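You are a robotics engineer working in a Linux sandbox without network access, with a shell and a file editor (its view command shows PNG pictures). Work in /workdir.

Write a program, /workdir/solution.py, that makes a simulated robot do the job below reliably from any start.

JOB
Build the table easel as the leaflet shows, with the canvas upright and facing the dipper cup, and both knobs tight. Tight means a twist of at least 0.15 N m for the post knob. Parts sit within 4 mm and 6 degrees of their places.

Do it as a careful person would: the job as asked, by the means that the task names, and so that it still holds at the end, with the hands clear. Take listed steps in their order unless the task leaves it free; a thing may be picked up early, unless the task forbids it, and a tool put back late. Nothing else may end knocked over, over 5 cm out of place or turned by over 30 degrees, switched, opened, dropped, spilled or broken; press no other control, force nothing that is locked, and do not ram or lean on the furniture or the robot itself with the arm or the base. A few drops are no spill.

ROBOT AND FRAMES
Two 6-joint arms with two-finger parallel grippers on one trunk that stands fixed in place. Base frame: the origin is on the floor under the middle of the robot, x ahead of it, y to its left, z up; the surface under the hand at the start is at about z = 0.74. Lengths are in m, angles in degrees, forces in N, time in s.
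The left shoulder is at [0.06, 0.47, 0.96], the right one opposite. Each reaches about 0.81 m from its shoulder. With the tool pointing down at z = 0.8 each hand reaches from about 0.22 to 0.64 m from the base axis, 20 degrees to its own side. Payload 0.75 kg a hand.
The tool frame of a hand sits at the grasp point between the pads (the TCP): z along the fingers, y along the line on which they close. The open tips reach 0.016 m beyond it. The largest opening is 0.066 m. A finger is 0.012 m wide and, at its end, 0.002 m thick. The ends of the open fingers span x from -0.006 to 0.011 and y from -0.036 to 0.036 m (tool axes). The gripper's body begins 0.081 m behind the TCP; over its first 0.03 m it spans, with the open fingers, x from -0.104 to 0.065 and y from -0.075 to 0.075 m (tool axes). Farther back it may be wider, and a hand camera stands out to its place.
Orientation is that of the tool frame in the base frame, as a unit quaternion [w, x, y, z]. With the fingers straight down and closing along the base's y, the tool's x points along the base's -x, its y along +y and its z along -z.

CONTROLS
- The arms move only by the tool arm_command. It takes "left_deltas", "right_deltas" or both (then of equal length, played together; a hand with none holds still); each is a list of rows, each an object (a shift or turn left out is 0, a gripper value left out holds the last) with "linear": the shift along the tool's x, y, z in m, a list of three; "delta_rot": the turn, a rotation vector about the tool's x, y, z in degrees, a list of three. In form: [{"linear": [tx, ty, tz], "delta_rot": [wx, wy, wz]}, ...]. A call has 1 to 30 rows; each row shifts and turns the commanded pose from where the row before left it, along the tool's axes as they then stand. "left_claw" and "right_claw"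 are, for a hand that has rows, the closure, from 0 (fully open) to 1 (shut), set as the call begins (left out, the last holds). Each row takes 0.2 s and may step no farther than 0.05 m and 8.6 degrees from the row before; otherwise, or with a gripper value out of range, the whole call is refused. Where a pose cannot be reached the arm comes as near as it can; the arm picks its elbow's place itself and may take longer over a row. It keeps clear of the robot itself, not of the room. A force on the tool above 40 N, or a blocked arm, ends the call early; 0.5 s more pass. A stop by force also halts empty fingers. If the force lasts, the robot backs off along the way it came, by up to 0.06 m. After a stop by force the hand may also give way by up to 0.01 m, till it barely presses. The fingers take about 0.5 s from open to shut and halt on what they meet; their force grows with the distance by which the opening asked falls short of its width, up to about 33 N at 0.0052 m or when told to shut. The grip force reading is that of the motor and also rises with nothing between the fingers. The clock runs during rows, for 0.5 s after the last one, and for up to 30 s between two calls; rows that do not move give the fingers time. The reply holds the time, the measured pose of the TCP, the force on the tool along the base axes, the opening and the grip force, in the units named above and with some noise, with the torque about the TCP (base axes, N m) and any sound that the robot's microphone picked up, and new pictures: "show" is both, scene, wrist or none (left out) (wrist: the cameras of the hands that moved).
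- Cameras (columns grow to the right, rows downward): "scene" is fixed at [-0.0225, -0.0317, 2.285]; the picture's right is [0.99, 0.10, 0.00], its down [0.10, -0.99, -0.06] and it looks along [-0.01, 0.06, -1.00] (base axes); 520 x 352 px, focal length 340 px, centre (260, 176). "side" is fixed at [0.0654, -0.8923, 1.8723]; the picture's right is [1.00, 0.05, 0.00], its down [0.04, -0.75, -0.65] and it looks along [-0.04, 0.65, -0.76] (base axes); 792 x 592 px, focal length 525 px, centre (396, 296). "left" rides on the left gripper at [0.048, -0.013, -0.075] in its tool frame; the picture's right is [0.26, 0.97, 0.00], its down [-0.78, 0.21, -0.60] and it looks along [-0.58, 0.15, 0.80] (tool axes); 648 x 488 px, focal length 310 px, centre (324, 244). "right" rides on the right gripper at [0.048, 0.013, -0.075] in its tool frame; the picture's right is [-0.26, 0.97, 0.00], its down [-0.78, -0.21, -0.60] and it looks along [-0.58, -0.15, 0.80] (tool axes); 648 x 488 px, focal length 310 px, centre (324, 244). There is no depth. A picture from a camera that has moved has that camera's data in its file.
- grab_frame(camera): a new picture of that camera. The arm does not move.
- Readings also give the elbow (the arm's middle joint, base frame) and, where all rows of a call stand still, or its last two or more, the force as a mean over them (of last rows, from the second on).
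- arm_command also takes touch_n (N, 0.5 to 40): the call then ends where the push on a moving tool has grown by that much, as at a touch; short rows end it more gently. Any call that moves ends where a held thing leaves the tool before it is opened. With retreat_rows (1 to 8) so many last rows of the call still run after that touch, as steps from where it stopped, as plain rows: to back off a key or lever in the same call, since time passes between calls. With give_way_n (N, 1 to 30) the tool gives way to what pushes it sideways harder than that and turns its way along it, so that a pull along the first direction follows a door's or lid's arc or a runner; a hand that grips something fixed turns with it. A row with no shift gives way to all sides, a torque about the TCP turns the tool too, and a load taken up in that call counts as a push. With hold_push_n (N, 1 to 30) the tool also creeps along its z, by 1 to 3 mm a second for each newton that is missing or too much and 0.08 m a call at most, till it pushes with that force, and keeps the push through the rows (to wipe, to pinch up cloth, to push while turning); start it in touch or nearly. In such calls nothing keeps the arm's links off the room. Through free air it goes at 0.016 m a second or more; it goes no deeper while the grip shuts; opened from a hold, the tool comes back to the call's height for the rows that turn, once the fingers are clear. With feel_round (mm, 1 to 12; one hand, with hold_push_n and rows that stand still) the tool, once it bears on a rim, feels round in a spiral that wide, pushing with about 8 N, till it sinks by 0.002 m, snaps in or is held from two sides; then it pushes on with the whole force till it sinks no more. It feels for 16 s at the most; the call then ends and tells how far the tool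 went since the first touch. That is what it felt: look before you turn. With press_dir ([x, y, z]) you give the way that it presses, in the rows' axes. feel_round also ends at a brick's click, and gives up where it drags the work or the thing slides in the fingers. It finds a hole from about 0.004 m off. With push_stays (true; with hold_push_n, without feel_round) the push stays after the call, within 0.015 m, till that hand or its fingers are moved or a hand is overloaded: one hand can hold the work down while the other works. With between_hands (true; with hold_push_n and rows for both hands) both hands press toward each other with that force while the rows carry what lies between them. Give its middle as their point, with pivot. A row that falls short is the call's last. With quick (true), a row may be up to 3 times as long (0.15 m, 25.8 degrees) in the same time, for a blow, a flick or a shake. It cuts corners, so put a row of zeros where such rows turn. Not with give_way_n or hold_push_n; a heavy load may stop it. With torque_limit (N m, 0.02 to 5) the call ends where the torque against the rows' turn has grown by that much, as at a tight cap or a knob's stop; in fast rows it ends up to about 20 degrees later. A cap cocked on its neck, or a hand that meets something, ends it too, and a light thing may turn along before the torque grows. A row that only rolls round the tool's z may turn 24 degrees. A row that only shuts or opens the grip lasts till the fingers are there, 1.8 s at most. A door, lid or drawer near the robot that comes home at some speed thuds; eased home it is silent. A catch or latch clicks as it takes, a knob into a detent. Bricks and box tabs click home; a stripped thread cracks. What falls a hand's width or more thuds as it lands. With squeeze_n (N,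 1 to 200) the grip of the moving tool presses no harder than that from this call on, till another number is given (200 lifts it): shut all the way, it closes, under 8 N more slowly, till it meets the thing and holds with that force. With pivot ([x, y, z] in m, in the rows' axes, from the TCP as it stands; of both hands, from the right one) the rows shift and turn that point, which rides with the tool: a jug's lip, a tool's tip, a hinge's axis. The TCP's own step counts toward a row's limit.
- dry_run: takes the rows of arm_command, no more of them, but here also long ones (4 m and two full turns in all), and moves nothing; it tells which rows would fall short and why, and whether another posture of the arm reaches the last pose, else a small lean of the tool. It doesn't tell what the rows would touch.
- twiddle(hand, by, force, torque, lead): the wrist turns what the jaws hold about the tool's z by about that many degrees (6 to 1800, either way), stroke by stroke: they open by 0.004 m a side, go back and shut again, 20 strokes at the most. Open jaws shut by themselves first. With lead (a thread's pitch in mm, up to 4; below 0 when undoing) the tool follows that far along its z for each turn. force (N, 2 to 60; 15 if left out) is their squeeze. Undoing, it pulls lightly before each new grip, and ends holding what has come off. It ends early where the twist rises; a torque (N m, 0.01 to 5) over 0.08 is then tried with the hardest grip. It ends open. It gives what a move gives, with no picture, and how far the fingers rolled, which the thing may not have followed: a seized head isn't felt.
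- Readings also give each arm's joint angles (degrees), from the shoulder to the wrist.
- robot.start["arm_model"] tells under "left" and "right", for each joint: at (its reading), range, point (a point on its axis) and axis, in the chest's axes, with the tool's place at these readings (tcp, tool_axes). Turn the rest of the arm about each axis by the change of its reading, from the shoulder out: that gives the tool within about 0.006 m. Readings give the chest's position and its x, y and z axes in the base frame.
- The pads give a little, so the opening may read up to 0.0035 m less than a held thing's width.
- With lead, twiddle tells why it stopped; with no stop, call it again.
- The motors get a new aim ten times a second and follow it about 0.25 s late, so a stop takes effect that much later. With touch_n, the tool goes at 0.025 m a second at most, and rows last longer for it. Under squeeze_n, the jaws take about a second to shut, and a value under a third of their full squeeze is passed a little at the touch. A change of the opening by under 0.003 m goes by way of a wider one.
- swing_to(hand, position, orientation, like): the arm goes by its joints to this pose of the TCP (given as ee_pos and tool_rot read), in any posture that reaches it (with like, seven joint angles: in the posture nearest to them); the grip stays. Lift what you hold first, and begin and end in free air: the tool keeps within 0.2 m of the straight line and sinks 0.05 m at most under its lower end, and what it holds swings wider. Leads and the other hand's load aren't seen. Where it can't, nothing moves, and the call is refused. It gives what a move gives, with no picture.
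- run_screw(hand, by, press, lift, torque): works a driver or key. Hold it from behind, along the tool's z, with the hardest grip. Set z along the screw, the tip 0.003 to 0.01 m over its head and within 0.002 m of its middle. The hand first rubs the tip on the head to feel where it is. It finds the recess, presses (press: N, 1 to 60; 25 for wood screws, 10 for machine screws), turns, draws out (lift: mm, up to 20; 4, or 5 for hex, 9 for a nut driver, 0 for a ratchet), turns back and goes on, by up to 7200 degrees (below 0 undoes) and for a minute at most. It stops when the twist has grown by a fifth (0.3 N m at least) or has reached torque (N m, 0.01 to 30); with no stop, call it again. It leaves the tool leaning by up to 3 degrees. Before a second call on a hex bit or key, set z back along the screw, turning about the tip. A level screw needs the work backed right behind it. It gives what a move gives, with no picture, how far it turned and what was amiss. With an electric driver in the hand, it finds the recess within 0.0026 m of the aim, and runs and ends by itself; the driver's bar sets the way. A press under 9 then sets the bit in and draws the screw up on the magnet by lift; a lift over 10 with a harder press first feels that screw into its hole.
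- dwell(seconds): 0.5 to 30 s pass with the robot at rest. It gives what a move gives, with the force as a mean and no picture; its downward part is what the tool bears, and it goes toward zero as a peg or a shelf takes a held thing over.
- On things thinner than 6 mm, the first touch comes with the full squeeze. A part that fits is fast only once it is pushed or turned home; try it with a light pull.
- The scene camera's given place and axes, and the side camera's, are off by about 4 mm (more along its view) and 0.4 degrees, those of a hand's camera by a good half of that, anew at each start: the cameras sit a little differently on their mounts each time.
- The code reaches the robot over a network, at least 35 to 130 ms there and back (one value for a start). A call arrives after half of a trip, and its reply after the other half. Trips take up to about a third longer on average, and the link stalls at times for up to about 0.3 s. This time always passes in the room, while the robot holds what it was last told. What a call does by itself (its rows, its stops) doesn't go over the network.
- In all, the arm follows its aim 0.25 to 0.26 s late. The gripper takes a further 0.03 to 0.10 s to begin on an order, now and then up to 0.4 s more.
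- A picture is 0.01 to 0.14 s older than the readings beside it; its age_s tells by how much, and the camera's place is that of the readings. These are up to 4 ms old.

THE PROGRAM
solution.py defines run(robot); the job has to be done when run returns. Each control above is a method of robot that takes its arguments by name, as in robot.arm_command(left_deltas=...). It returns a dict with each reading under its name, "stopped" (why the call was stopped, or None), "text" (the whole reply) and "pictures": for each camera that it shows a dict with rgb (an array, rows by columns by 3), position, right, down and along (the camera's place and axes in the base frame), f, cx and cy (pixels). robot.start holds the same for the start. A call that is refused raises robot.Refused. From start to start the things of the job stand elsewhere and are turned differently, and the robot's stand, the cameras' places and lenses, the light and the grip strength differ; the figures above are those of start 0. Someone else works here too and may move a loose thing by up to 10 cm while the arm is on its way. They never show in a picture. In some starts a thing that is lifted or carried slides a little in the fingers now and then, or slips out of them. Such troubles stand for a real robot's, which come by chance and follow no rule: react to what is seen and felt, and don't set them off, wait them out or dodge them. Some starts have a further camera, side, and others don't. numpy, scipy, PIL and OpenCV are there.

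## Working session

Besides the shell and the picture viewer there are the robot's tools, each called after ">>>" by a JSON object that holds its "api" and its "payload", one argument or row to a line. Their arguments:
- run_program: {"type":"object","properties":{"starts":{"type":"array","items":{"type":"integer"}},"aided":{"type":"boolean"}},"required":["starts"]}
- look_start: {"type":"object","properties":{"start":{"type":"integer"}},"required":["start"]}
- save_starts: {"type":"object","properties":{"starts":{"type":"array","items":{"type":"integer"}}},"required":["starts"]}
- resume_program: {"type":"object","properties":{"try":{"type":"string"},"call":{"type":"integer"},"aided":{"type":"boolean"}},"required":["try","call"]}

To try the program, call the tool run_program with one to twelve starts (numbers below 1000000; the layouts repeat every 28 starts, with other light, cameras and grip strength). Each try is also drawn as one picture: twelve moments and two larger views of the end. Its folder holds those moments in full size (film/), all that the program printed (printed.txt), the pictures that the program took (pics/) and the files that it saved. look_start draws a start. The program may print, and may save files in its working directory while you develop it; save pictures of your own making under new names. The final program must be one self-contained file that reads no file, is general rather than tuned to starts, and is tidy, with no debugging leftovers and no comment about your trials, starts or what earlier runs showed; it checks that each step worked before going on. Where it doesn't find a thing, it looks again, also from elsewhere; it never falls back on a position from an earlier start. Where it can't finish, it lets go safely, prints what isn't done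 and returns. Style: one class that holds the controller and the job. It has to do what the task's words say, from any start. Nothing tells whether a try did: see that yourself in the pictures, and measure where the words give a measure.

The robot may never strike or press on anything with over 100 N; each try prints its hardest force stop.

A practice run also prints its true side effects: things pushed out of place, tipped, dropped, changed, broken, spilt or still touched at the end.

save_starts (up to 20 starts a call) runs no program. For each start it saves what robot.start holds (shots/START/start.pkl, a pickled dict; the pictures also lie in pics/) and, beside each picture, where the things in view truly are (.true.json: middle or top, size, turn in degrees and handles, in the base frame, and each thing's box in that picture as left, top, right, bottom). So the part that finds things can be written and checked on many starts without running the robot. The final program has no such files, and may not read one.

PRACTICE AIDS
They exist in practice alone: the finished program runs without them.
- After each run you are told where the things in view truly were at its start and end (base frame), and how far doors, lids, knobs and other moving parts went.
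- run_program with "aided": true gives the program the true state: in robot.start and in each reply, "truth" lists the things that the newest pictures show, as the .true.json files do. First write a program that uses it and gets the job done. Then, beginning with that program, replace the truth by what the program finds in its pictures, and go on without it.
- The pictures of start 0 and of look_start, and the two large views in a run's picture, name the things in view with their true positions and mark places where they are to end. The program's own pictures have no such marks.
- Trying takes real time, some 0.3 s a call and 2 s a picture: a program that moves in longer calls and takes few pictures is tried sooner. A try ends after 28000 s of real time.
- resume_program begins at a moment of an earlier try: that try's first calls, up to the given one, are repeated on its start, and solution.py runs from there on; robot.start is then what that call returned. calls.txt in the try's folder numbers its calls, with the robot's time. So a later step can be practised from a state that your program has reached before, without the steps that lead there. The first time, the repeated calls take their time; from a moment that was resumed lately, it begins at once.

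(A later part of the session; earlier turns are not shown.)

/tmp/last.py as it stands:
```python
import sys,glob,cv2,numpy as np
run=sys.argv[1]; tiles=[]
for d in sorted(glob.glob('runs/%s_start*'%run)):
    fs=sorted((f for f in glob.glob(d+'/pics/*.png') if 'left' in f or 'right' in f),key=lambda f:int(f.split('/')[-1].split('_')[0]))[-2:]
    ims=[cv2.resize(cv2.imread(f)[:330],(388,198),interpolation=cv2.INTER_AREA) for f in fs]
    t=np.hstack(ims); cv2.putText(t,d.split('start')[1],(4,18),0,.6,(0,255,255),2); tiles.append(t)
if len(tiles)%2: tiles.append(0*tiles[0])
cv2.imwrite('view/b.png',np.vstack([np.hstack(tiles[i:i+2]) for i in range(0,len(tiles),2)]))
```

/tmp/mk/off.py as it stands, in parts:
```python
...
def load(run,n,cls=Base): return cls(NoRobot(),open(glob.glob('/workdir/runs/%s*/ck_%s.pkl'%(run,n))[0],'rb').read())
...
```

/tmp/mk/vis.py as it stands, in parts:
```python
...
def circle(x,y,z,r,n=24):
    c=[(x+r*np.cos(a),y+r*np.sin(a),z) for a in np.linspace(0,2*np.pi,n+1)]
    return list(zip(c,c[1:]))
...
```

```bash
cd /workdir && python3 - <<'E'
import glob,cv2,numpy as np,json
fs=sorted([f for f in glob.glob('runs/057_start442/pics/*.png') if 'left' in f or 'right' in f],key=lambda f:int(f.split('/')[-1].split('_')[0]))
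P=np.array([.371,.086,.791]);out=[]
for f in fs:
    j=json.load(open(f[:-4]+'.json'))
    d=P-np.array(j['position']);z=d@j['along']
    if z<.03: continue
    u=j['cx']+j['f']*(d@j['right'])/z;v=j['cy']+j['f']*(d@j['down'])/z
    if 40<u<610 and 10<v<200: out.append((f,int(u),int(v),round(z,2)))
print(len(fs),[(o[0].split('/')[-1],)+o[1:] for o in out[-30:]])
sel=[out[i] for i in (-1,-4,-8,-14)]
ims=[]
for f,u,v,z in sel:
    im=cv2.imread(f);cv2.circle(im,(int(u),int(v)),55,(0,255,255),1);cv2.putText(im,f.split('/')[-1],(4,18),0,.6,(0,255,255),2);ims.append(im[:340])
cv2.imwrite('view/a.png',np.vstack([np.hstack(ims[:2]),np.hstack(ims[2:])]))
E
```

```text
140 [('435_right.png', 349, 151, np.float64(0.4)), ('441_right.png', 348, 151, np.float64(0.4)), ('451_right.png', 348, 151, np.float64(0.4)), ('477_right.png', 337, 21, np.float64(0.31)), ('480_right.png', 337, 20, np.float64(0.31)), ('486_right.png', 336, 19, np.float64(0.31)), ('494_right.png', 337, 19, np.float64(0.31)), ('514_right.png', 314, 105, np.float64(0.33)), ('514_left.png', 434, 166, np.float64(0.21)), ('518_right.png', 311, 55, np.float64(0.18)), ('518_left.png', 432, 168, np.float64(0.21)), ('524_right.png', 309, 55, np.float64(0.17)), ('524_left.png', 430, 170, np.float64(0.21)), ('527_left.png', 429, 171, np.float64(0.21)), ('527_right.png', 314, 110, np.float64(0.33)), ('551_right.png', 340, 91, np.float64(0.26)), ('554_right.png', 335, 121, np.float64(0.24)), ('560_right.png', 338, 127, np.float64(0.24)), ('565_right.png', 341, 92, np.float64(0.26)), ('590_right.png', 332, 67, np.float64(0.26)), ('593_right.png', 333, 76, np.float64(0.25)), ('600_right.png', 336, 85, np.float64(0.24)), ('604_right.png', 337, 65, np.float64(0.26)), ('629_left.png', 337, 71, np.float64(0.25)), ('632_left.png', 345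, 66, np.float64(0.23)), ('636_left.png', 340, 75, np.float64(0.23)), ('717_left.png', 309, 75, np.float64(0.25)), ('739_right.png', 139, 69, np.float64(0.25)), ('742_right.png', 129, 74, np.float64(0.23)), ('749_right.png', 121, 70, np.float64(0.22))]
```

```bash
cd /workdir && cmp solution.py /tmp/solution_057.py && echo same; ls -l view/a.png
```

```text
same
-rw-r--r-- 1 agent agent 1002902 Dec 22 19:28 view/a.png
```

View /workdir/view/a.png

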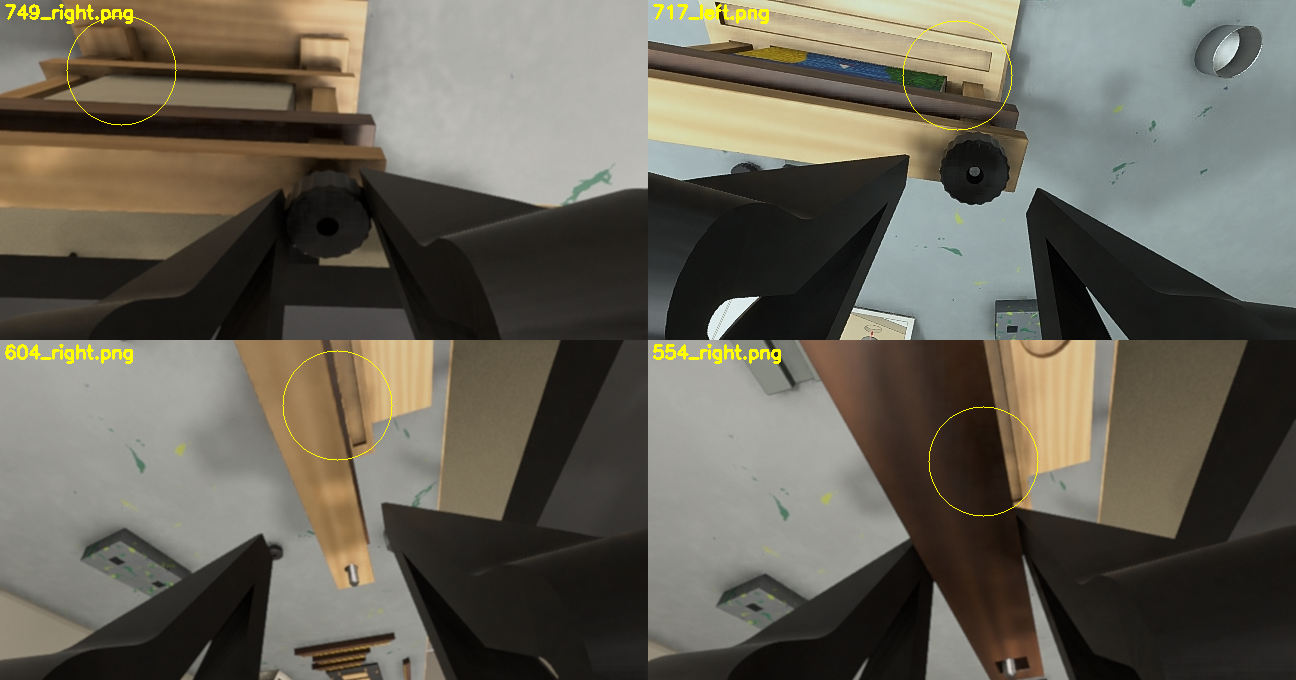

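```bash
cd /workdir && python3 - <<'E'
import glob,cv2,numpy as np,json
P=np.array([.371,.086,.791]);ims=[]
for n in ['435_right','451_right','514_right','870_left','873_left','514_left']:
    f='runs/057_start442/pics/'+n+'.png'
    j=json.load(open(f[:-4]+'.json'))
    d=P-np.array(j['position']);z=d@j['along']
    u=j['cx']+j['f']*(d@j['right'])/z;v=j['cy']+j['f']*(d@j['down'])/z
    im=cv2.getRectSubPix(cv2.imread(f),(200,150),(float(u),float(v)))
    im=cv2.resize(im,(480,360),interpolation=cv2.INTER_CUBIC);cv2.putText(im,n,(4,18),0,.6,(0,255,255),2);ims.append(im)
cv2.imwrite('view/a.png',np.vstack([np.hstack(ims[:3]),np.hstack(ims[3:])]))
E
```

```text
(no output)
```

View /workdir/view/a.png

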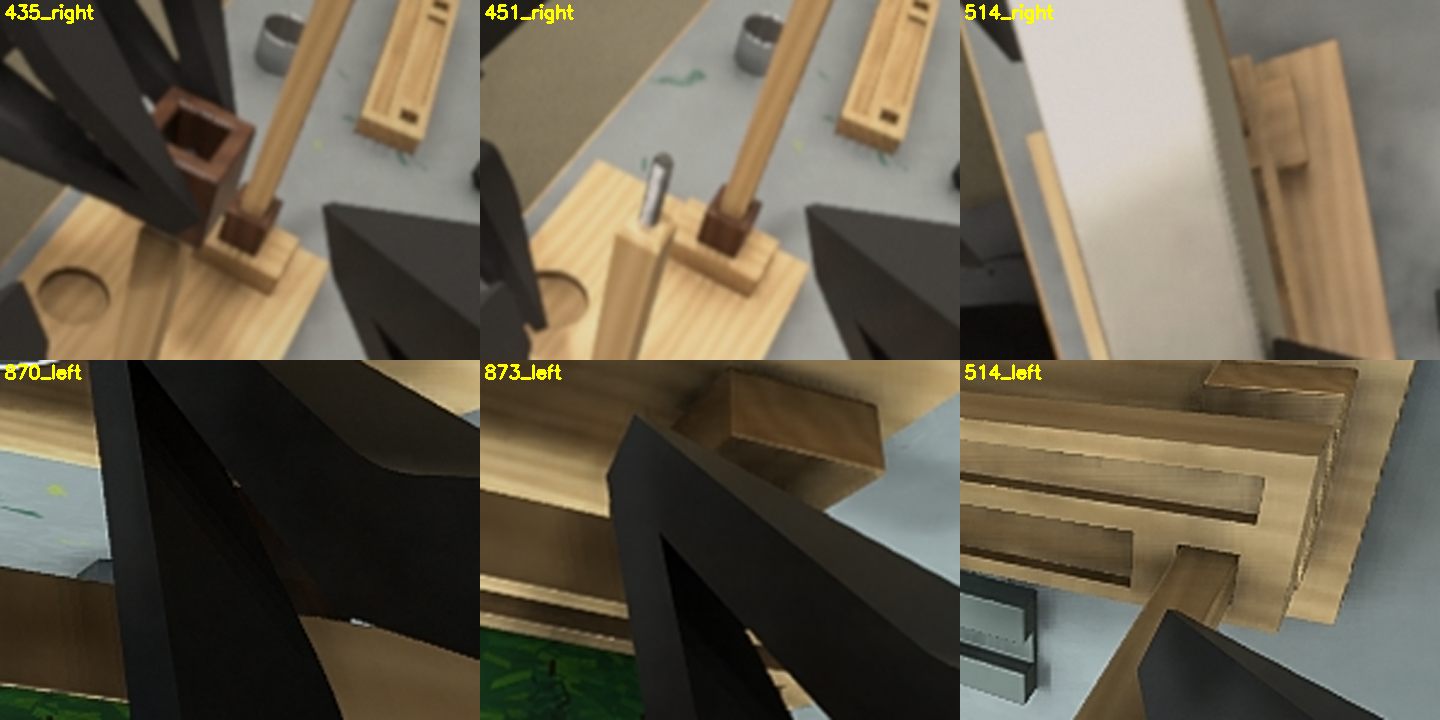

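>>> {"api": "run_program", "payload": {
  "starts": [444,445,446,447,448,449,450,451,452,453,454,455]
}}

```text
start 444: the program ran to its end; ended at 1629 s after 889 calls; force stops 0; side effects: none; picture: runs/058_start444/film.png
truly, at the start (base frame, m): easel foot middle [0.447, 0.019, 0.759], turned 94.0 degrees; easel post middle [0.605, 0.216, 0.851], turned -60.0 degrees; square collar middle [0.609, 0.049, 0.753], turned 179.0 degrees; easel post middle [0.639, 0.155, 0.851], turned -60.0 degrees; square collar middle [0.262, 0.109, 0.753], turned 136.0 degrees; grooved ledge middle [0.441, 0.276, 0.748], turned 133.0 degrees; landscape canvas middle [0.466, -0.29, 0.791], turned -86.0 degrees; clamp bar middle [0.332, -0.238, 0.748], turned -94.0 degrees; head rail middle [0.275, -0.297, 0.746], turned -95.0 degrees; dipper cup middle [0.326, -0.088, 0.754], turned 169.0 degrees; post knob middle [0.48, -0.2, 0.748], turned 83.0 degrees; post knob middle [0.47, -0.133, 0.748], turned 131.0 degrees; post holder middle [0.622, 0.185, 0.753], turned -60.0 degrees; canvas rest middle [0.466, -0.29, 0.748], turned -86.0 degrees
truly, at the end (base frame, m): easel foot middle [0.352, 0.002, 0.759], turned -93.0 degrees; easel post middle [0.37, -0.079, 0.855], turned 176.0 degrees; square collar middle [0.37, -0.079, 0.791], turned 87.0 degrees; easel post middle [0.377, 0.081, 0.855], turned -94.0 degrees; square collar middle [0.377, 0.081, 0.791], turned 177.0 degrees; grooved ledge middle [0.364, 0.002, 0.812], turned -93.0 degrees; landscape canvas middle [0.373, 0.001, 0.86], turned -93.0 degrees; clamp bar middle [0.373, 0.001, 0.909], turned 87.0 degrees; head rail middle [0.374, 0.001, 0.942], turned 88.0 degrees; dipper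 cup middle [0.308, 0.003, 0.766], turned 75.0 degrees; post knob middle [0.37, -0.079, 0.956], turned -103.0 degrees; post knob middle [0.377, 0.081, 0.956], turned -64.0 degrees
Looking again: the foot is not where it was.
A knob is tight: 0.25 N m after 6.1 turns.
A knob is tight: 0.24 N m after 6.1 turns.
The easel is built.

start 445: the program ran to its end; ended at 1443 s after 842 calls; force stops 0; side effects: none; picture: runs/058_start445/film.png
truly, at the start (base frame, m): easel foot middle [0.485, 0.028, 0.759], turned -75.0 degrees; easel post middle [0.514, 0.295, 0.851], turned -79.0 degrees; square collar middle [0.616, 0.244, 0.753], turned -5.0 degrees; easel post middle [0.527, 0.227, 0.851], turned -79.0 degrees; square collar middle [0.585, 0.417, 0.753], turned -31.0 degrees; grooved ledge middle [0.361, 0.294, 0.748], turned 118.0 degrees; landscape canvas middle [0.588, -0.208, 0.791], turned -108.0 degrees; clamp bar middle [0.482, -0.23, 0.748], turned 85.0 degrees; head rail middle [0.315, -0.123, 0.746], turned -103.0 degrees; dipper cup middle [0.314, 0.032, 0.754], turned 25.0 degrees; post knob middle [0.415, -0.22, 0.748], turned 87.0 degrees; post knob middle [0.623, 0.143, 0.748], turned 102.0 degrees; short frame moulding middle [0.49, 0.708, 0.751], turned 0.0 degrees; long frame moulding middle [0.47, 0.641, 0.751], turned -2.0 degrees; canvas rest middle [0.588, -0.208, 0.748], turned -108.0 degrees; short frame moulding middle [0.51, 0.77, 0.751], turned 2.0 degrees
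truly, at the end (base frame, m): easel foot middle [0.349, 0.005, 0.759], turned -88.0 degrees; easel post middle [0.369, 0.086, 0.855], turned -179.0 degrees; square collar middle [0.374, -0.074, 0.791], turned -178.0 degrees; easel post middle [0.374, -0.075, 0.855], turned -180.0 degrees; square collar middle [0.369, 0.085, 0.791], turned -88.0 degrees; grooved ledge middle [0.361, 0.005, 0.812], turned -88.0 degrees; landscape canvas middle [0.371, 0.006, 0.86], turned -88.0 degrees; clamp bar middle [0.372, 0.006, 0.909], turned 92.0 degrees; head rail middle [0.372, 0.006, 0.942], turned 92.0 degrees; dipper cup middle [0.304, 0.003, 0.766], turned 7.0 degrees; post knob middle [0.374, -0.075, 0.956], turned -14.0 degrees; post knob middle [0.369, 0.086, 0.956], turned -96.0 degrees
A knob is tight: 0.28 N m after 6.1 turns.
A knob is tight: 0.24 N m after 6.1 turns.
The easel is built.

start 446: the program ran to its end; ended at 1418 s after 772 calls; force stops 0; side effects: none; picture: runs/058_start446/film.png
truly, at the start (base frame, m): easel foot middle [0.462, -0.033, 0.759], turned 88.0 degrees; easel post middle [0.649, 0.161, 0.851], turned -118.0 degrees; square collar middle [0.52, 0.2, 0.753], turned 32.0 degrees; easel post middle [0.616, 0.099, 0.851], turned -118.0 degrees; square collar middle [0.596, 0.363, 0.753], turned 140.0 degrees; grooved ledge middle [0.35, 0.272, 0.748], turned 82.0 degrees; landscape canvas middle [0.605, -0.343, 0.791], turned -99.0 degrees; clamp bar middle [0.422, -0.336, 0.748], turned -103.0 degrees; head rail middle [0.338, -0.098, 0.746], turned -90.0 degrees; dipper cup middle [0.428, 0.12, 0.754], turned -13.0 degrees; post knob middle [0.601, -0.184, 0.748], turned -55.0 degrees; post knob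 middle [0.443, -0.187, 0.748], turned 150.0 degrees; post holder middle [0.632, 0.13, 0.753], turned -118.0 degrees; canvas rest middle [0.605, -0.343, 0.748], turned -99.0 degrees; leaflet middle [0.773, -0.183, 0.873], turned -91.0 degrees
truly, at the end (base frame, m): easel foot middle [0.361, 0.001, 0.759], turned -86.0 degrees; easel post middle [0.388, -0.077, 0.855], turned -178.0 degrees; square collar middle [0.388, -0.077, 0.791], turned 94.0 degrees; easel post middle [0.378, 0.082, 0.855], turned -178.0 degrees; square collar middle [0.378, 0.083, 0.791], turned 94.0 degrees; grooved ledge middle [0.373, 0.002, 0.812], turned -86.0 degrees; landscape canvas middle [0.383, 0.003, 0.86], turned -86.0 degrees; clamp bar middle [0.383, 0.003, 0.909], turned 94.0 degrees; head rail middle [0.383, 0.002, 0.942], turned 94.0 degrees; dipper cup middle [0.316, -0.001, 0.766], turned -110.0 degrees; post knob middle [0.378, 0.082, 0.956], turned 111.0 degrees; post knob middle [0.388, -0.077, 0.956], turned 45.0 degrees
A knob is tight: 0.23 N m after 6.1 turns.
A knob is tight: 0.23 N m after 6.1 turns.
The easel is built.

start 447: the program ran to its end; ended at 1382 s after 791 calls; force stops 0; side effects: none; picture: runs/058_start447/film.png
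truly, at the start (base frame, m): easel foot middle [0.423, 0.025, 0.759], turned -84.0 degrees; easel post middle [0.607, 0.141, 0.851], turned -70.0 degrees; square collar middle [0.306, 0.267, 0.753], turned -165.0 degrees; easel post middle [0.631, 0.075, 0.851], turned -70.0 degrees; square collar middle [0.3, 0.098, 0.753], turned -176.0 degrees; grooved ledge middle [0.411, 0.293, 0.748], turned 83.0 degrees; landscape canvas middle [0.543, -0.224, 0.791], turned -81.0 degrees; clamp bar middle [0.449, -0.372, 0.748], turned -89.0 degrees; head rail middle [0.343, -0.251, 0.746], turned -96.0 degrees; dipper cup middle [0.265, -0.038, 0.754], turned 17.0 degrees; post knob middle [0.547, -0.02, 0.748], turned -53.0 degrees; post knob middle [0.463, -0.165, 0.748], turned 67.0 degrees; canvas rest middle [0.543, -0.224, 0.748], turned -81.0 degrees; post holder middle [0.619, 0.108, 0.753], turned -70.0 degrees; leaflet middle [0.704, -0.269, 0.873], turned -89.0 degrees
truly, at the end (base frame, m): easel foot middle [0.345, 0.006, 0.759], turned -88.0 degrees; easel post middle [0.369, -0.073, 0.855], turned -89.0 degrees; square collar middle [0.364, 0.086, 0.791], turned -88.0 degrees; easel post middle [0.364, 0.086, 0.855], turned -90.0 degrees; square collar middle [0.369, -0.074, 0.791], turned -88.0 degrees; grooved ledge middle [0.357, 0.006, 0.812], turned -88.0 degrees; landscape canvas middle [0.367, 0.007, 0.86], turned -88.0 degrees; clamp bar middle [0.367, 0.006, 0.909], turned -88.0 degrees; head rail middle [0.367, 0.007, 0.942], turned 92.0 degrees; dipper cup middle [0.3, 0.004, 0.766], turned 96.0 degrees; post knob middle [0.364, 0.086, 0.956], turned 34.0 degrees; post knob middle [0.369, -0.073, 0.956], turned -114.0 degrees
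A knob is tight: 0.26 N m after 6.1 turns.
A knob is tight: 0.25 N m after 6.1 turns.
The easel is built.

start 448: the program ran to its end; ended at 1630 s after 916 calls; force stops 0; side effects: none; picture: runs/058_start448/film.png
truly, at the start (base frame, m): easel foot middle [0.54, -0.014, 0.759], turned 92.0 degrees; easel post middle [0.609, 0.274, 0.851], turned -75.0 degrees; square collar middle [0.265, 0.368, 0.753], turned 90.0 degrees; easel post middle [0.627, 0.207, 0.851], turned -75.0 degrees; square collar middle [0.513, 0.167, 0.753], turned -35.0 degrees; grooved ledge middle [0.335, 0.044, 0.748], turned -13.0 degrees; landscape canvas middle [0.568, -0.229, 0.791], turned -82.0 degrees; clamp bar middle [0.336, -0.156, 0.748], turned -90.0 degrees; head rail middle [0.257, -0.156, 0.746], turned 97.0 degrees; dipper cup middle [0.348, 0.252, 0.754], turned -31.0 degrees; post knob middle [0.463, -0.17, 0.748], turned 167.0 degrees; post knob middle [0.406, -0.151, 0.748], turned -161.0 degrees; canvas rest middle [0.568, -0.229, 0.748], turned -82.0 degrees; leaflet middle [0.751, -0.082, 0.873], turned -86.0 degrees; post holder middle [0.618, 0.24, 0.753], turned -75.0 degrees
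truly, at the end (base frame, m): easel foot middle [0.338, -0.002, 0.759], turned -92.0 degrees; easel post middle [0.362, 0.077, 0.855], turned 178.0 degrees; square collar middle [0.362, 0.077, 0.791], turned -2.0 degrees; easel post middle [0.357, -0.083, 0.855], turned 177.0 degrees; square collar middle [0.357, -0.083, 0.791], turned -2.0 degrees; grooved ledge middle [0.35, -0.002, 0.812], turned -92.0 degrees; landscape canvas middle [0.359, -0.002, 0.86], turned -92.0 degrees; clamp bar middle [0.359, -0.003, 0.909], turned 88.0 degrees; head rail middle [0.36, -0.004, 0.942], turned -92.0 degrees; dipper cup middle [0.294, 0.0, 0.766], turned -133.0 degrees; post knob middle [0.357, -0.083, 0.956], turned 71.0 degrees; post knob middle [0.362, 0.077, 0.956], turned 172.0 degrees
Looking again: the foot is not where it was.
A knob is tight: 0.28 N m after 6.1 turns.
A knob is tight: 0.25 N m after 6.1 turns.
The easel is built.

start 449: the program ran to its end; ended at 1502 s after 876 calls; force stops 0; side effects: none; picture: runs/058_start449/film.png
truly, at the start (base frame, m): easel foot middle [0.443, 0.043, 0.759], turned -89.0 degrees; easel post middle [0.511, 0.359, 0.851], turned -100.0 degrees; square collar middle [0.673, 0.261, 0.753], turned 124.0 degrees; easel post middle [0.499, 0.29, 0.851], turned -100.0 degrees; square collar middle [0.592, 0.185, 0.753], turned 128.0 degrees; grooved ledge middle [0.374, 0.399, 0.748], turned -91.0 degrees; landscape canvas middle [0.508, -0.146, 0.791], turned -73.0 degrees; clamp bar middle [0.368, -0.194, 0.748], turned -96.0 degrees; head rail middle [0.289, -0.165, 0.746], turned 96.0 degrees; dipper cup middle [0.288, 0.088, 0.754], turned 148.0 degrees; post knob middle [0.585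, 0.032, 0.748], turned -165.0 degrees; post knob middle [0.515, -0.34, 0.748], turned 47.0 degrees; canvas rest middle [0.508, -0.146, 0.748], turned -73.0 degrees; post holder middle [0.505, 0.325, 0.753], turned -100.0 degrees
truly, at the end (base frame, m): easel foot middle [0.346, 0.005, 0.759], turned -88.0 degrees; easel post middle [0.37, -0.074, 0.855], turned -90.0 degrees; square collar middle [0.365, 0.086, 0.791], turned -178.0 degrees; easel post middle [0.365, 0.086, 0.855], turned -89.0 degrees; square collar middle [0.37, -0.074, 0.791], turned 2.0 degrees; grooved ledge middle [0.358, 0.006, 0.812], turned -88.0 degrees; landscape canvas middle [0.368, 0.006, 0.86], turned -88.0 degrees; clamp bar middle [0.368, 0.006, 0.909], turned 92.0 degrees; head rail middle [0.368, 0.005, 0.942], turned 92.0 degrees; dipper cup middle [0.301, 0.004, 0.766], turned -133.0 degrees; post knob middle [0.365, 0.085, 0.956], turned -91.0 degrees; post knob middle [0.37, -0.074, 0.956], turned -138.0 degrees
A knob is tight: 0.23 N m after 6.1 turns.
A knob is tight: 0.24 N m after 6.1 turns.
The easel is built.

start 450: the program ran to its end; ended at 1275 s after 745 calls; force stops 0; side effects: none; picture: runs/058_start450/film.png
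truly, at the start (base frame, m): easel foot middle [0.369, 0.048, 0.759], turned -103.0 degrees; easel post middle [0.58, 0.251, 0.851], turned -107.0 degrees; square collar middle [0.46, 0.269, 0.753], turned -157.0 degrees; easel post middle [0.559, 0.184, 0.851], turned -107.0 degrees; square collar middle [0.376, 0.229, 0.753], turned -143.0 degrees; grooved ledge middle [0.377, 0.399, 0.748], turned 48.0 degrees; landscape canvas middle [0.519, -0.185, 0.791], turned -92.0 degrees; clamp bar middle [0.473, -0.321, 0.748], turned 163.0 degrees; head rail middle [0.286, -0.153, 0.746], turned -171.0 degrees; dipper cup middle [0.224, 0.194, 0.754], turned 30.0 degrees; post knob middle [0.526, -0.069, 0.748], turned 117.0 degrees; post knob middle [0.515, -0.015, 0.748], turned -76.0 degrees; canvas rest middle [0.519, -0.185, 0.748], turned -92.0 degrees; leaflet middle [0.704, -0.105, 0.873], turned -87.0 degrees; post holder middle [0.57, 0.217, 0.753], turned -107.0 degrees
truly, at the end (base frame, m): easel foot middle [0.336, 0.001, 0.759], turned -91.0 degrees; easel post middle [0.36, 0.08, 0.855], turned 179.0 degrees; square collar middle [0.36, 0.08, 0.791], turned -91.0 degrees; easel post middle [0.357, -0.079, 0.855], turned 177.0 degrees; square collar middle [0.357, -0.08, 0.791], turned -1.0 degrees; grooved ledge middle [0.349, 0.001, 0.812], turned -91.0 degrees; landscape canvas middle [0.359, 0.0, 0.86], turned -91.0 degrees; clamp bar middle [0.359, 0.001, 0.909], turned -91.0 degrees; head rail middle [0.359, 0.0, 0.942], turned -91.0 degrees; dipper cup middle [0.292, 0.002, 0.766], turned -163.0 degrees; post knob middle [0.357, -0.079, 0.956], turned 22.0 degrees; post knob middle [0.36, 0.08, 0.956], turned 0.0 degrees; manikin forearm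 middle [0.395, -0.56, 0.784], turned -90.0 degrees
A knob is tight: 0.24 N m after 6.1 turns.
A knob is tight: 0.24 N m after 6.2 turns.
The easel is built.

start 451: the program ran to its end; ended at 1602 s after 919 calls; force stops 0; side effects: none; picture: runs/058_start451/film.png
truly, at the start (base frame, m): easel foot middle [0.57, 0.024, 0.759], turned -84.0 degrees; easel post middle [0.59, 0.298, 0.851], turned -84.0 degrees; square collar middle [0.508, 0.336, 0.753], turned -13.0 degrees; easel post middle [0.598, 0.228, 0.851], turned -84.0 degrees; square collar middle [0.371, 0.13, 0.753], turned 59.0 degrees; grooved ledge middle [0.379, 0.313, 0.748], turned 61.0 degrees; landscape canvas middle [0.589, -0.217, 0.791], turned -72.0 degrees; clamp bar middle [0.322, -0.292, 0.748], turned -71.0 degrees; head rail middle [0.418, -0.178, 0.746], turned 93.0 degrees; dipper cup middle [0.388, -0.034, 0.754], turned -76.0 degrees; post knob middle [0.305, -0.09, 0.748], turned 98.0 degrees; post knob middle [0.664, -0.225, 0.748], turned 2.0 degrees; post holder middle [0.594, 0.263, 0.753], turned -84.0 degrees; canvas rest middle [0.589, -0.217, 0.748], turned -72.0 degrees
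truly, at the end (base frame, m): easel foot middle [0.344, 0.006, 0.759], turned -91.0 degrees; easel post middle [0.367, 0.085, 0.855], turned 178.0 degrees; square collar middle [0.367, 0.086, 0.791], turned -91.0 degrees; easel post middle [0.365, -0.074, 0.855], turned 177.0 degrees; square collar middle [0.365, -0.074, 0.791], turned 179.0 degrees; grooved ledge middle [0.356, 0.006, 0.812], turned -91.0 degrees; landscape canvas middle [0.366, 0.006, 0.86], turned -91.0 degrees; clamp bar middle [0.366, 0.005, 0.909], turned 89.0 degrees; head rail middle [0.366, 0.005, 0.942], turned -91.0 degrees; dipper cup middle [0.3, 0.007, 0.766], turned 180.0 degrees; post knob middle [0.367, 0.085, 0.956], turned -97.0 degrees; post knob middle [0.365, -0.074, 0.956], turned 151.0 degrees
Looking again: the rail is not where it was.
A knob is tight: 0.23 N m after 6.1 turns.
A knob is tight: 0.24 N m after 6.1 turns.
The easel is built.

start 452: the program ran to its end; ended at 1411 s after 831 calls; force stops 0; side effects: none; picture: runs/058_start452/film.png
truly, at the start (base frame, m): easel foot middle [0.416, 0.017, 0.759], turned -93.0 degrees; easel post middle [0.436, 0.312, 0.851], turned -96.0 degrees; square collar middle [0.525, 0.222, 0.753], turned 107.0 degrees; easel post middle [0.429, 0.242, 0.851], turned -96.0 degrees; square collar middle [0.256, 0.269, 0.753], turned -84.0 degrees; grooved ledge middle [0.531, 0.395, 0.748], turned -176.0 degrees; landscape canvas middle [0.382, -0.222, 0.791], turned -104.0 degrees; clamp bar middle [0.286, -0.305, 0.748], turned 86.0 degrees; head rail middle [0.221, -0.195, 0.746], turned -87.0 degrees; dipper cup middle [0.286, 0.15, 0.754], turned -8.0 degrees; post knob middle [0.55,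 -0.196, 0.748], turned 68.0 degrees; post knob middle [0.283, 0.03, 0.748], turned -137.0 degrees; post holder middle [0.433, 0.277, 0.753], turned -96.0 degrees; canvas rest middle [0.382, -0.222, 0.748], turned -104.0 degrees; leaflet middle [0.701, -0.174, 0.873], turned -84.0 degrees
truly, at the end (base frame, m): easel foot middle [0.345, -0.002, 0.759], turned -90.0 degrees; easel post middle [0.367, 0.078, 0.855], turned 89.0 degrees; square collar middle [0.367, -0.082, 0.791], turned -90.0 degrees; easel post middle [0.367, -0.082, 0.855], turned 178.0 degrees; square collar middle [0.366, 0.078, 0.791], turned 90.0 degrees; grooved ledge middle [0.357, -0.002, 0.812], turned -90.0 degrees; landscape canvas middle [0.366, -0.002, 0.86], turned -90.0 degrees; clamp bar middle [0.367, -0.002, 0.909], turned -90.0 degrees; head rail middle [0.367, -0.002, 0.942], turned 90.0 degrees; dipper cup middle [0.3, -0.001, 0.766], turned -16.0 degrees; post knob middle [0.367, -0.082, 0.956], turned -30.0 degrees; post knob middle [0.367, 0.078, 0.956], turned 12.0 degrees; manikin forearm middle [0.395, -0.56, 0.784], turned -90.0 degrees
Looking again: the ledge is not where it was.
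A knob is tight: 0.28 N m after 6.1 turns.
A knob is tight: 0.24 N m after 6.1 turns.
The easel is built.

start 453: the program ran to its end; ended at 1367 s after 791 calls; force stops 0; side effects: none; picture: runs/058_start453/film.png
truly, at the start (base frame, m): easel foot middle [0.411, 0.011, 0.759], turned 178.0 degrees; easel post middle [0.656, 0.217, 0.851], turned -81.0 degrees; square collar middle [0.595, 0.016, 0.753], turned -18.0 degrees; easel post middle [0.667, 0.148, 0.851], turned -81.0 degrees; square collar middle [0.249, 0.198, 0.753], turned 64.0 degrees; grooved ledge middle [0.464, 0.375, 0.748], turned -89.0 degrees; landscape canvas middle [0.44, -0.276, 0.791], turned -109.0 degrees; clamp bar middle [0.511, -0.115, 0.748], turned 178.0 degrees; head rail middle [0.352, -0.324, 0.746], turned -91.0 degrees; dipper cup middle [0.341, 0.161, 0.754], turned -79.0 degrees; post knob middle [0.247, 0.048, 0.748], turned -54.0 degrees; post knob middle [0.536, -0.2, 0.748], turned 110.0 degrees; canvas rest middle [0.44, -0.276, 0.748], turned -109.0 degrees
truly, at the end (base frame, m): easel foot middle [0.35, -0.002, 0.759], turned -92.0 degrees; easel post middle [0.369, -0.083, 0.855], turned 176.0 degrees; square collar middle [0.375, 0.077, 0.791], turned -3.0 degrees; easel post middle [0.375, 0.078, 0.855], turned 176.0 degrees; square collar middle [0.369, -0.082, 0.791], turned 178.0 degrees; grooved ledge middle [0.362, -0.002, 0.812], turned -92.0 degrees; landscape canvas middle [0.372, -0.003, 0.86], turned -92.0 degrees; clamp bar middle [0.372, -0.003, 0.909], turned -92.0 degrees; head rail middle [0.372, -0.003, 0.942], turned 88.0 degrees; dipper cup middle [0.305, 0.0, 0.766], turned -3.0 degrees; post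 knob middle [0.369, -0.083, 0.956], turned 13.0 degrees
A knob is tight: 0.23 N m after 6.1 turns.
A knob is tight: 0.24 N m after 6.1 turns.
The easel is built.

start 454: the program ran to its end; ended at 1501 s after 879 calls; force stops 0; side effects: none; picture: runs/058_start454/film.png
truly, at the start (base frame, m): easel foot middle [0.498, -0.05, 0.759], turned -90.0 degrees; easel post middle [0.492, 0.242, 0.851], turned -67.0 degrees; square collar middle [0.33, -0.076, 0.753], turned -130.0 degrees; easel post middle [0.519, 0.177, 0.851], turned -67.0 degrees; square collar middle [0.643, -0.025, 0.753], turned 1.0 degrees; grooved ledge middle [0.348, 0.261, 0.748], turned 78.0 degrees; landscape canvas middle [0.613, -0.334, 0.791], turned -54.0 degrees; clamp bar middle [0.444, -0.314, 0.748], turned -99.0 degrees; head rail middle [0.33, -0.235, 0.746], turned 88.0 degrees; dipper cup middle [0.38, 0.086, 0.754], turned -92.0 degrees; post knob middle [0.522, -0.432, 0.748], turned 133.0 degrees; post knob middle [0.58, -0.231, 0.748], turned -120.0 degrees; post holder middle [0.505, 0.21, 0.753], turned -67.0 degrees
truly, at the end (base frame, m): easel foot middle [0.365, -0.042, 0.759], turned -92.0 degrees; easel post middle [0.39, 0.038, 0.855], turned 177.0 degrees; square collar middle [0.39, 0.038, 0.791], turned 88.0 degrees; easel post middle [0.385, -0.122, 0.855], turned 177.0 degrees; square collar middle [0.385, -0.122, 0.791], turned 178.0 degrees; grooved ledge middle [0.377, -0.042, 0.812], turned -92.0 degrees; landscape canvas middle [0.387, -0.043, 0.86], turned -91.0 degrees; clamp bar middle [0.387, -0.042, 0.909], turned 88.0 degrees; head rail middle [0.388, -0.043, 0.942], turned -92.0 degrees; dipper cup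 middle [0.321, -0.04, 0.766], turned -103.0 degrees; post knob middle [0.385, -0.122, 0.956], turned 34.0 degrees; post knob middle [0.39, 0.038, 0.956], turned 128.0 degrees
Looking again: the clamp is not where it was.
A knob is tight: 0.26 N m after 6.1 turns.
A knob is tight: 0.23 N m after 6.1 turns.
The easel is built.

start 455: the program ran to its end; ended at 1486 s after 838 calls; force stops 0; side effects: none; picture: runs/058_start455/film.png
truly, at the start (base frame, m): easel foot middle [0.437, -0.027, 0.759], turned -98.0 degrees; easel post middle [0.52, 0.214, 0.851], turned -85.0 degrees; square collar middle [0.317, 0.239, 0.753], turned -100.0 degrees; easel post middle [0.527, 0.144, 0.851], turned -85.0 degrees; square collar middle [0.669, 0.093, 0.753], turned 161.0 degrees; grooved ledge middle [0.573, -0.069, 0.748], turned 89.0 degrees; landscape canvas middle [0.544, -0.256, 0.791], turned -85.0 degrees; clamp bar middle [0.37, -0.299, 0.748], turned -107.0 degrees; head rail middle [0.24, -0.121, 0.746], turned 95.0 degrees; dipper cup middle [0.333, 0.179, 0.754], turned -64.0 degrees; post knob middle [0.276, 0.023, 0.748], turned -166.0 degrees; post knob middle [0.269, -0.329, 0.748], turned -164.0 degrees; canvas rest middle [0.544, -0.256, 0.748], turned -85.0 degrees; post holder middle [0.523, 0.179, 0.753], turned -85.0 degrees; leaflet middle [0.754, -0.204, 0.873], turned -82.0 degrees
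truly, at the end (base frame, m): easel foot middle [0.34, 0.003, 0.759], turned -91.0 degrees; easel post middle [0.363, 0.082, 0.855], turned 179.0 degrees; square collar middle [0.364, 0.083, 0.791], turned -1.0 degrees; easel post middle [0.36, -0.077, 0.855], turned 179.0 degrees; square collar middle [0.361, -0.077, 0.791], turned 89.0 degrees; grooved ledge middle [0.352, 0.003, 0.812], turned -91.0 degrees; landscape canvas middle [0.362, 0.003, 0.86], turned -92.0 degrees; clamp bar middle [0.362, 0.003, 0.909], turned 89.0 degrees; head rail middle [0.361, 0.003, 0.942], turned 89.0 degrees; dipper cup middle [0.296, 0.004, 0.766], turned -78.0 degrees; post knob middle [0.363, 0.082, 0.956], turned 175.0 degrees; post knob middle [0.36, -0.077, 0.956], turned 105.0 degrees
Looking again: the foot is not where it was.
A knob is tight: 0.26 N m after 6.1 turns.
A knob is tight: 0.25 N m after 6.1 turns.
The easel is built.
```

```bash
cd /workdir && python3 /tmp/last.py 058 && python3 - <<'E'
import glob,cv2,numpy as np,json
fs=sorted([f for f in glob.glob('runs/058_start453/pics/*.png') if 'left' in f or 'right' in f],key=lambda f:int(f.split('/')[-1].split('_')[0]))
P=np.array([.375,.078,.956]);out=[]
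for f in fs:
    j=json.load(open(f[:-4]+'.json'))
    d=P-np.array(j['position']);z=d@j['along']
    if z<.03: continue
    u=j['cx']+j['f']*(d@j['right'])/z;v=j['cy']+j['f']*(d@j['down'])/z
    if 10<u<640 and 10<v<480: out.append((f,int(u),int(v),round(float(z),2)))
print(len(fs),fs[-1],[(o[0].split('/')[-1],)+o[1:] for o in out[-12:]])
ims=[]
for f,u,v,z in out[-8:]:
    im=cv2.getRectSubPix(cv2.imread(f),(240,180),(float(u),float(v)))
    im=cv2.resize(im,(360,270),interpolation=cv2.INTER_CUBIC);cv2.putText(im,f.split('/')[-1],(4,18),0,.6,(0,255,255),2);ims.append(im)
cv2.imwrite('view/a.png',np.vstack([np.hstack(ims[:4]),np.hstack(ims[4:])]))
E
ls runs/058_start453 runs/058_start453/film; grep -n "is not where it was" -B25 solution.py | sed -n 1,90p
```

```text
135 runs/058_start453/pics/844_right.png [('602_right.png', 296, 149, 0.22), ('605_right.png', 298, 151, 0.22), ('605_left.png', 331, 170, 0.11), ('610_right.png', 299, 153, 0.22), ('610_left.png', 342, 188, 0.1), ('694_right.png', 301, 157, 0.22), ('694_left.png', 312, 157, 0.12), ('810_right.png', 272, 372, 0.22), ('832_right.png', 516, 289, 0.3), ('835_right.png', 516, 290, 0.3), ('841_right.png', 518, 291, 0.3), ('844_right.png', 519, 291, 0.3)]
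runs/058_start453:
calls.txt
film
film.png
pics
printed.txt
solution.py

runs/058_start453/film:
00_0s.png
01_34s.png
02_82s.png
03_118s.png
04_224s.png
05_309s.png
06_475s.png
07_653s.png
08_809s.png
09_950s.png
10_1172s.png
11_1367s.png
1438-            self.things += self.mounted()
1439-        if thing.kind == "holder":
1440-            posts = [new_thing("post", thing.pose @ shift(x, 0, 6)) for x in (-35, 35)]
1441-            for post in posts:
1442-                nearest = best_views(views, post, self.things)
1443-                fit(nearest, [(post, ON_TABLE)], self.things, (4, 3, 2))
1444-            self.things += sorted(posts, key=lambda post: post.support)[len(self.mounted("post")):]
1445-
1446-    def belongings(self, thing):
1447-        """What stands on a thing or under it, and so moves with it."""
1448-        kinds = {"post": ("holder", "post"), "canvas": ("rest",)}.get(thing.kind, ())
1449-        others = [other for other in self.things if other.kind in kinds and other.seat is None]
1450-        return self.mounted() if thing is self.foot else others
1451-
1452-    def locate(self, thing, views):
1453-        """Finds a thing near its supposed place. Raises LookupError if it is gone."""
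1454-        period = 90 if can_roll(thing) else thing.shape.period
1455-        yaws = {15: 0, 90: span(24, 3)}.get(period, span(10, 1))
1456-        before, held = thing.pose, any(arm.load is thing for arm in self.arms.values())
1457-        plane = before if held else ground_of(thing)
1458-        thing.pose = hunt(views, [thing], plane, grid(span(9, 1), span(9, 1), 0, 0, 0, yaws),
1459-                          self.things) @ before
1460-        fit(views, [(thing, support_of(thing))], self.things, (4, 3, 2, 2))
1461-        if thing.support < 0.4:
1462-            thing.pose = before
1463:            raise LookupError(f"the {thing.kind} is not where it was", thing)
```

View /workdir/view/a.png

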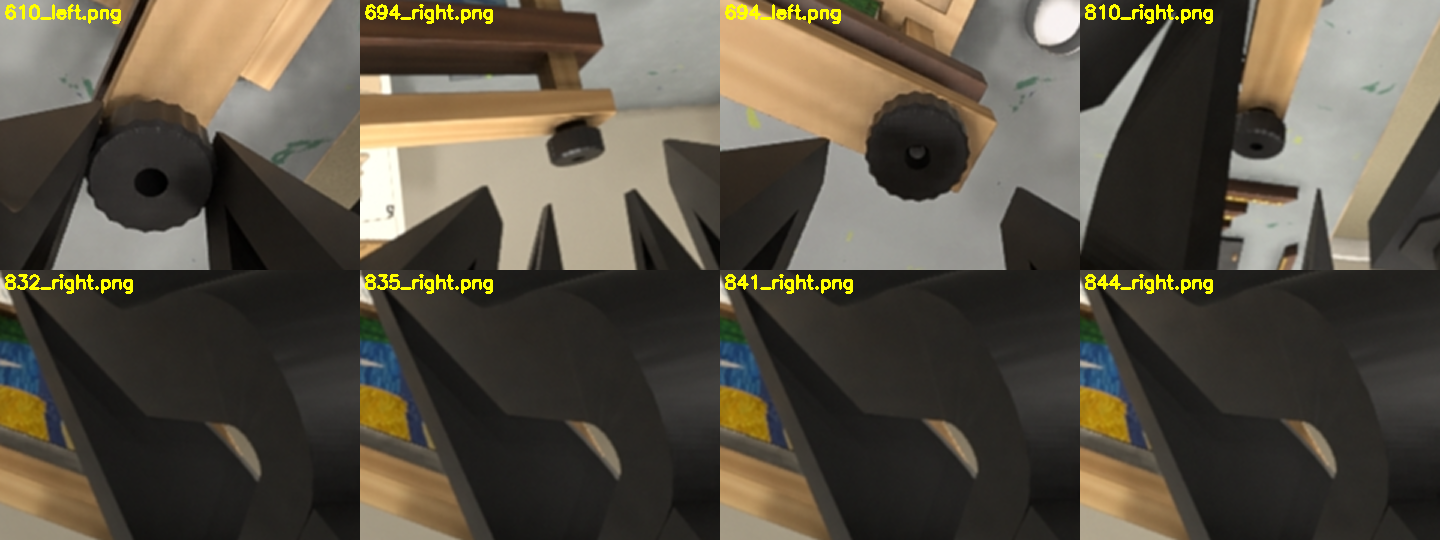

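View /workdir/view/b.png

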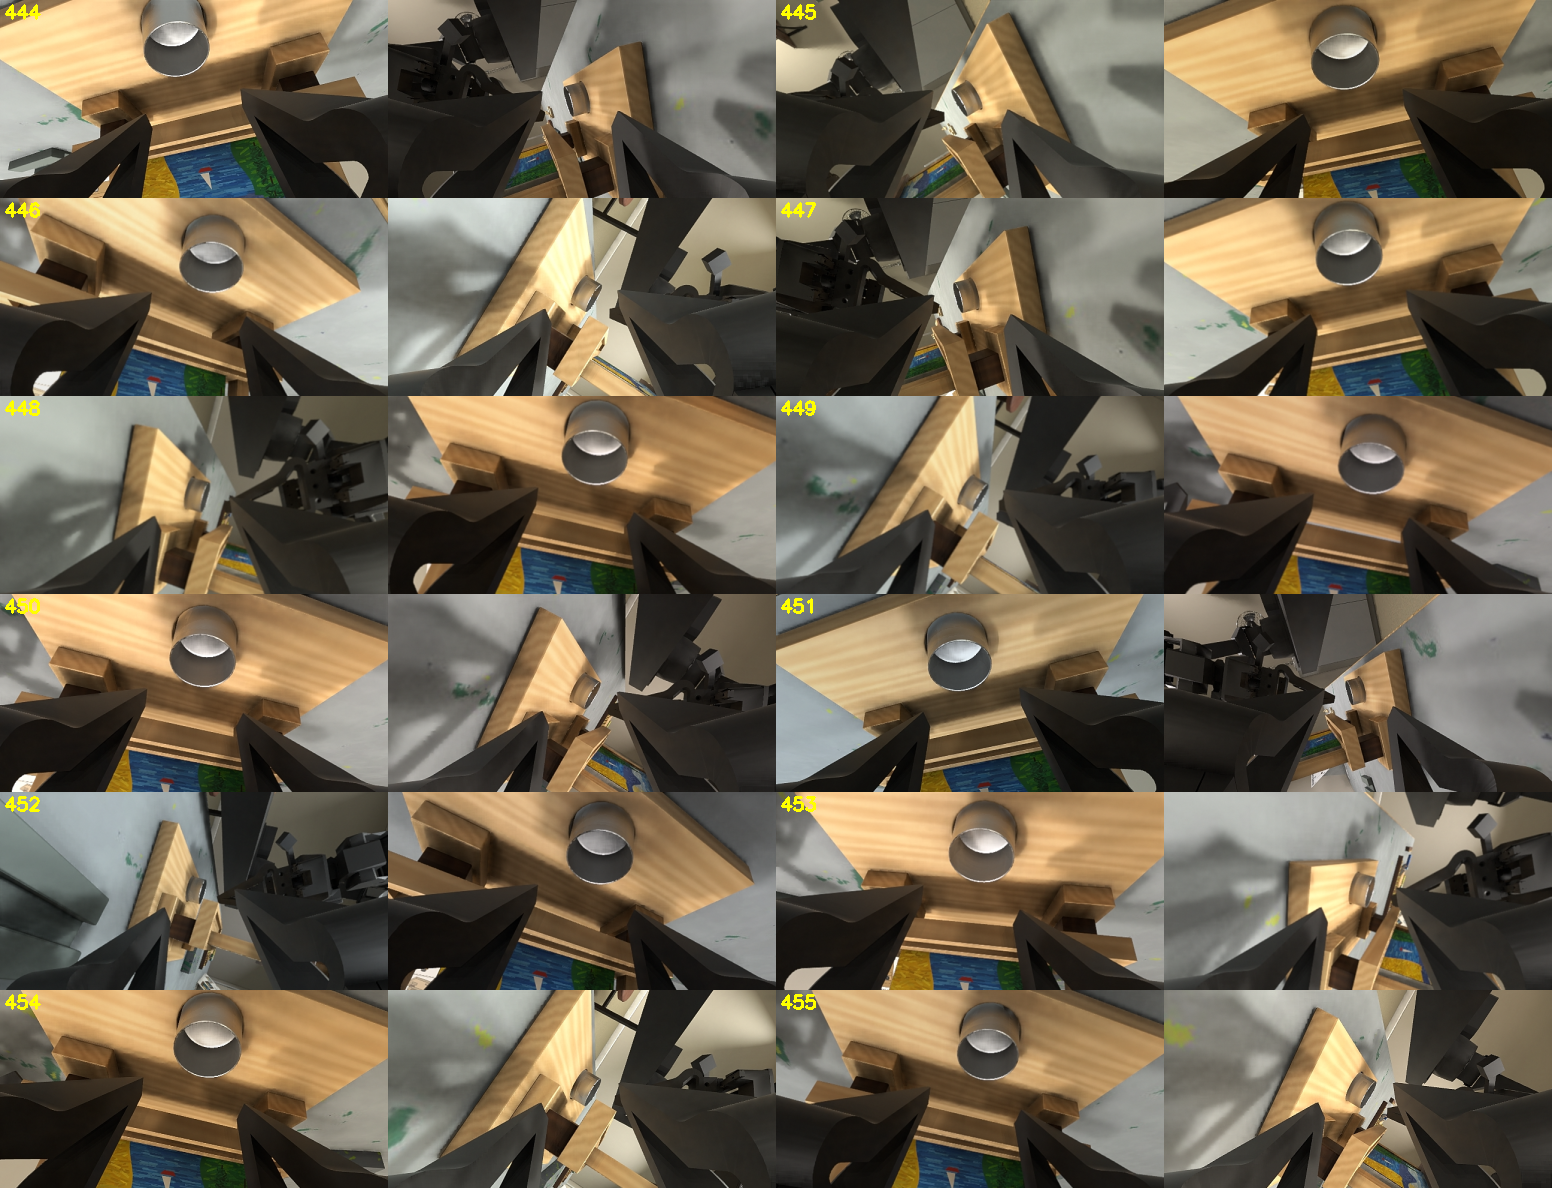

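```bash
cd /workdir && cmp solution.py runs/058_start455/solution.py && cmp solution.py runs/057_start431/solution.py && echo "final file = tested file"; python3 - <<'E'
import glob,cv2,numpy as np,json
rows=[]
for s in (444,448,455):
    fs=sorted([f for f in glob.glob('runs/058_start%d/pics/*.png'%s) if 'left' in f or 'right' in f],key=lambda f:int(f.split('/')[-1].split('_')[0]))
    xs,ys=np.meshgrid(np.linspace(.72,.2,130),np.linspace(.26,-.26,130),indexing='ij')
    P=np.stack([xs,ys,0*xs+.755],-1);t=[]
    for f in fs:
        j=json.load(open(f[:-4]+'.json'))
        d=P-np.array(j['position']);z=np.maximum(d@j['along'],1e-3)
        u=j['cx']+j['f']*(d@j['right'])/z;v=j['cy']+j['f']*(d@j['down'])/z
        if not(0<u[65,65]<648 and -40<v[65,65]<260): continue
        im=cv2.remap(cv2.imread(f),u.astype('f4'),v.astype('f4'),cv2.INTER_LINEAR)
        cv2.putText(im,f.split('/')[-1][:5],(2,12),0,.4,(0,255,255),1);t.append(im)
        if len(t)==36: break
    t+=[0*t[0]]*(36-len(t))
    rows+=[np.hstack(t[i:i+12]) for i in (0,12,24)]+[np.full((8,1560,3),255,'u1')]
cv2.imwrite('view/a.png',np.vstack(rows))
E
head -5 runs/058_start444/calls.txt | cut -c1-220; grep -il -E "thud|crack" runs/05[78]_start*/calls.txt
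```

```text
final file = tested file
1 1.2 s swing_to
2 2.4 s swing_to
3 3.5 s swing_to
4 4.7 s swing_to
5 5.9 s swing_to
```

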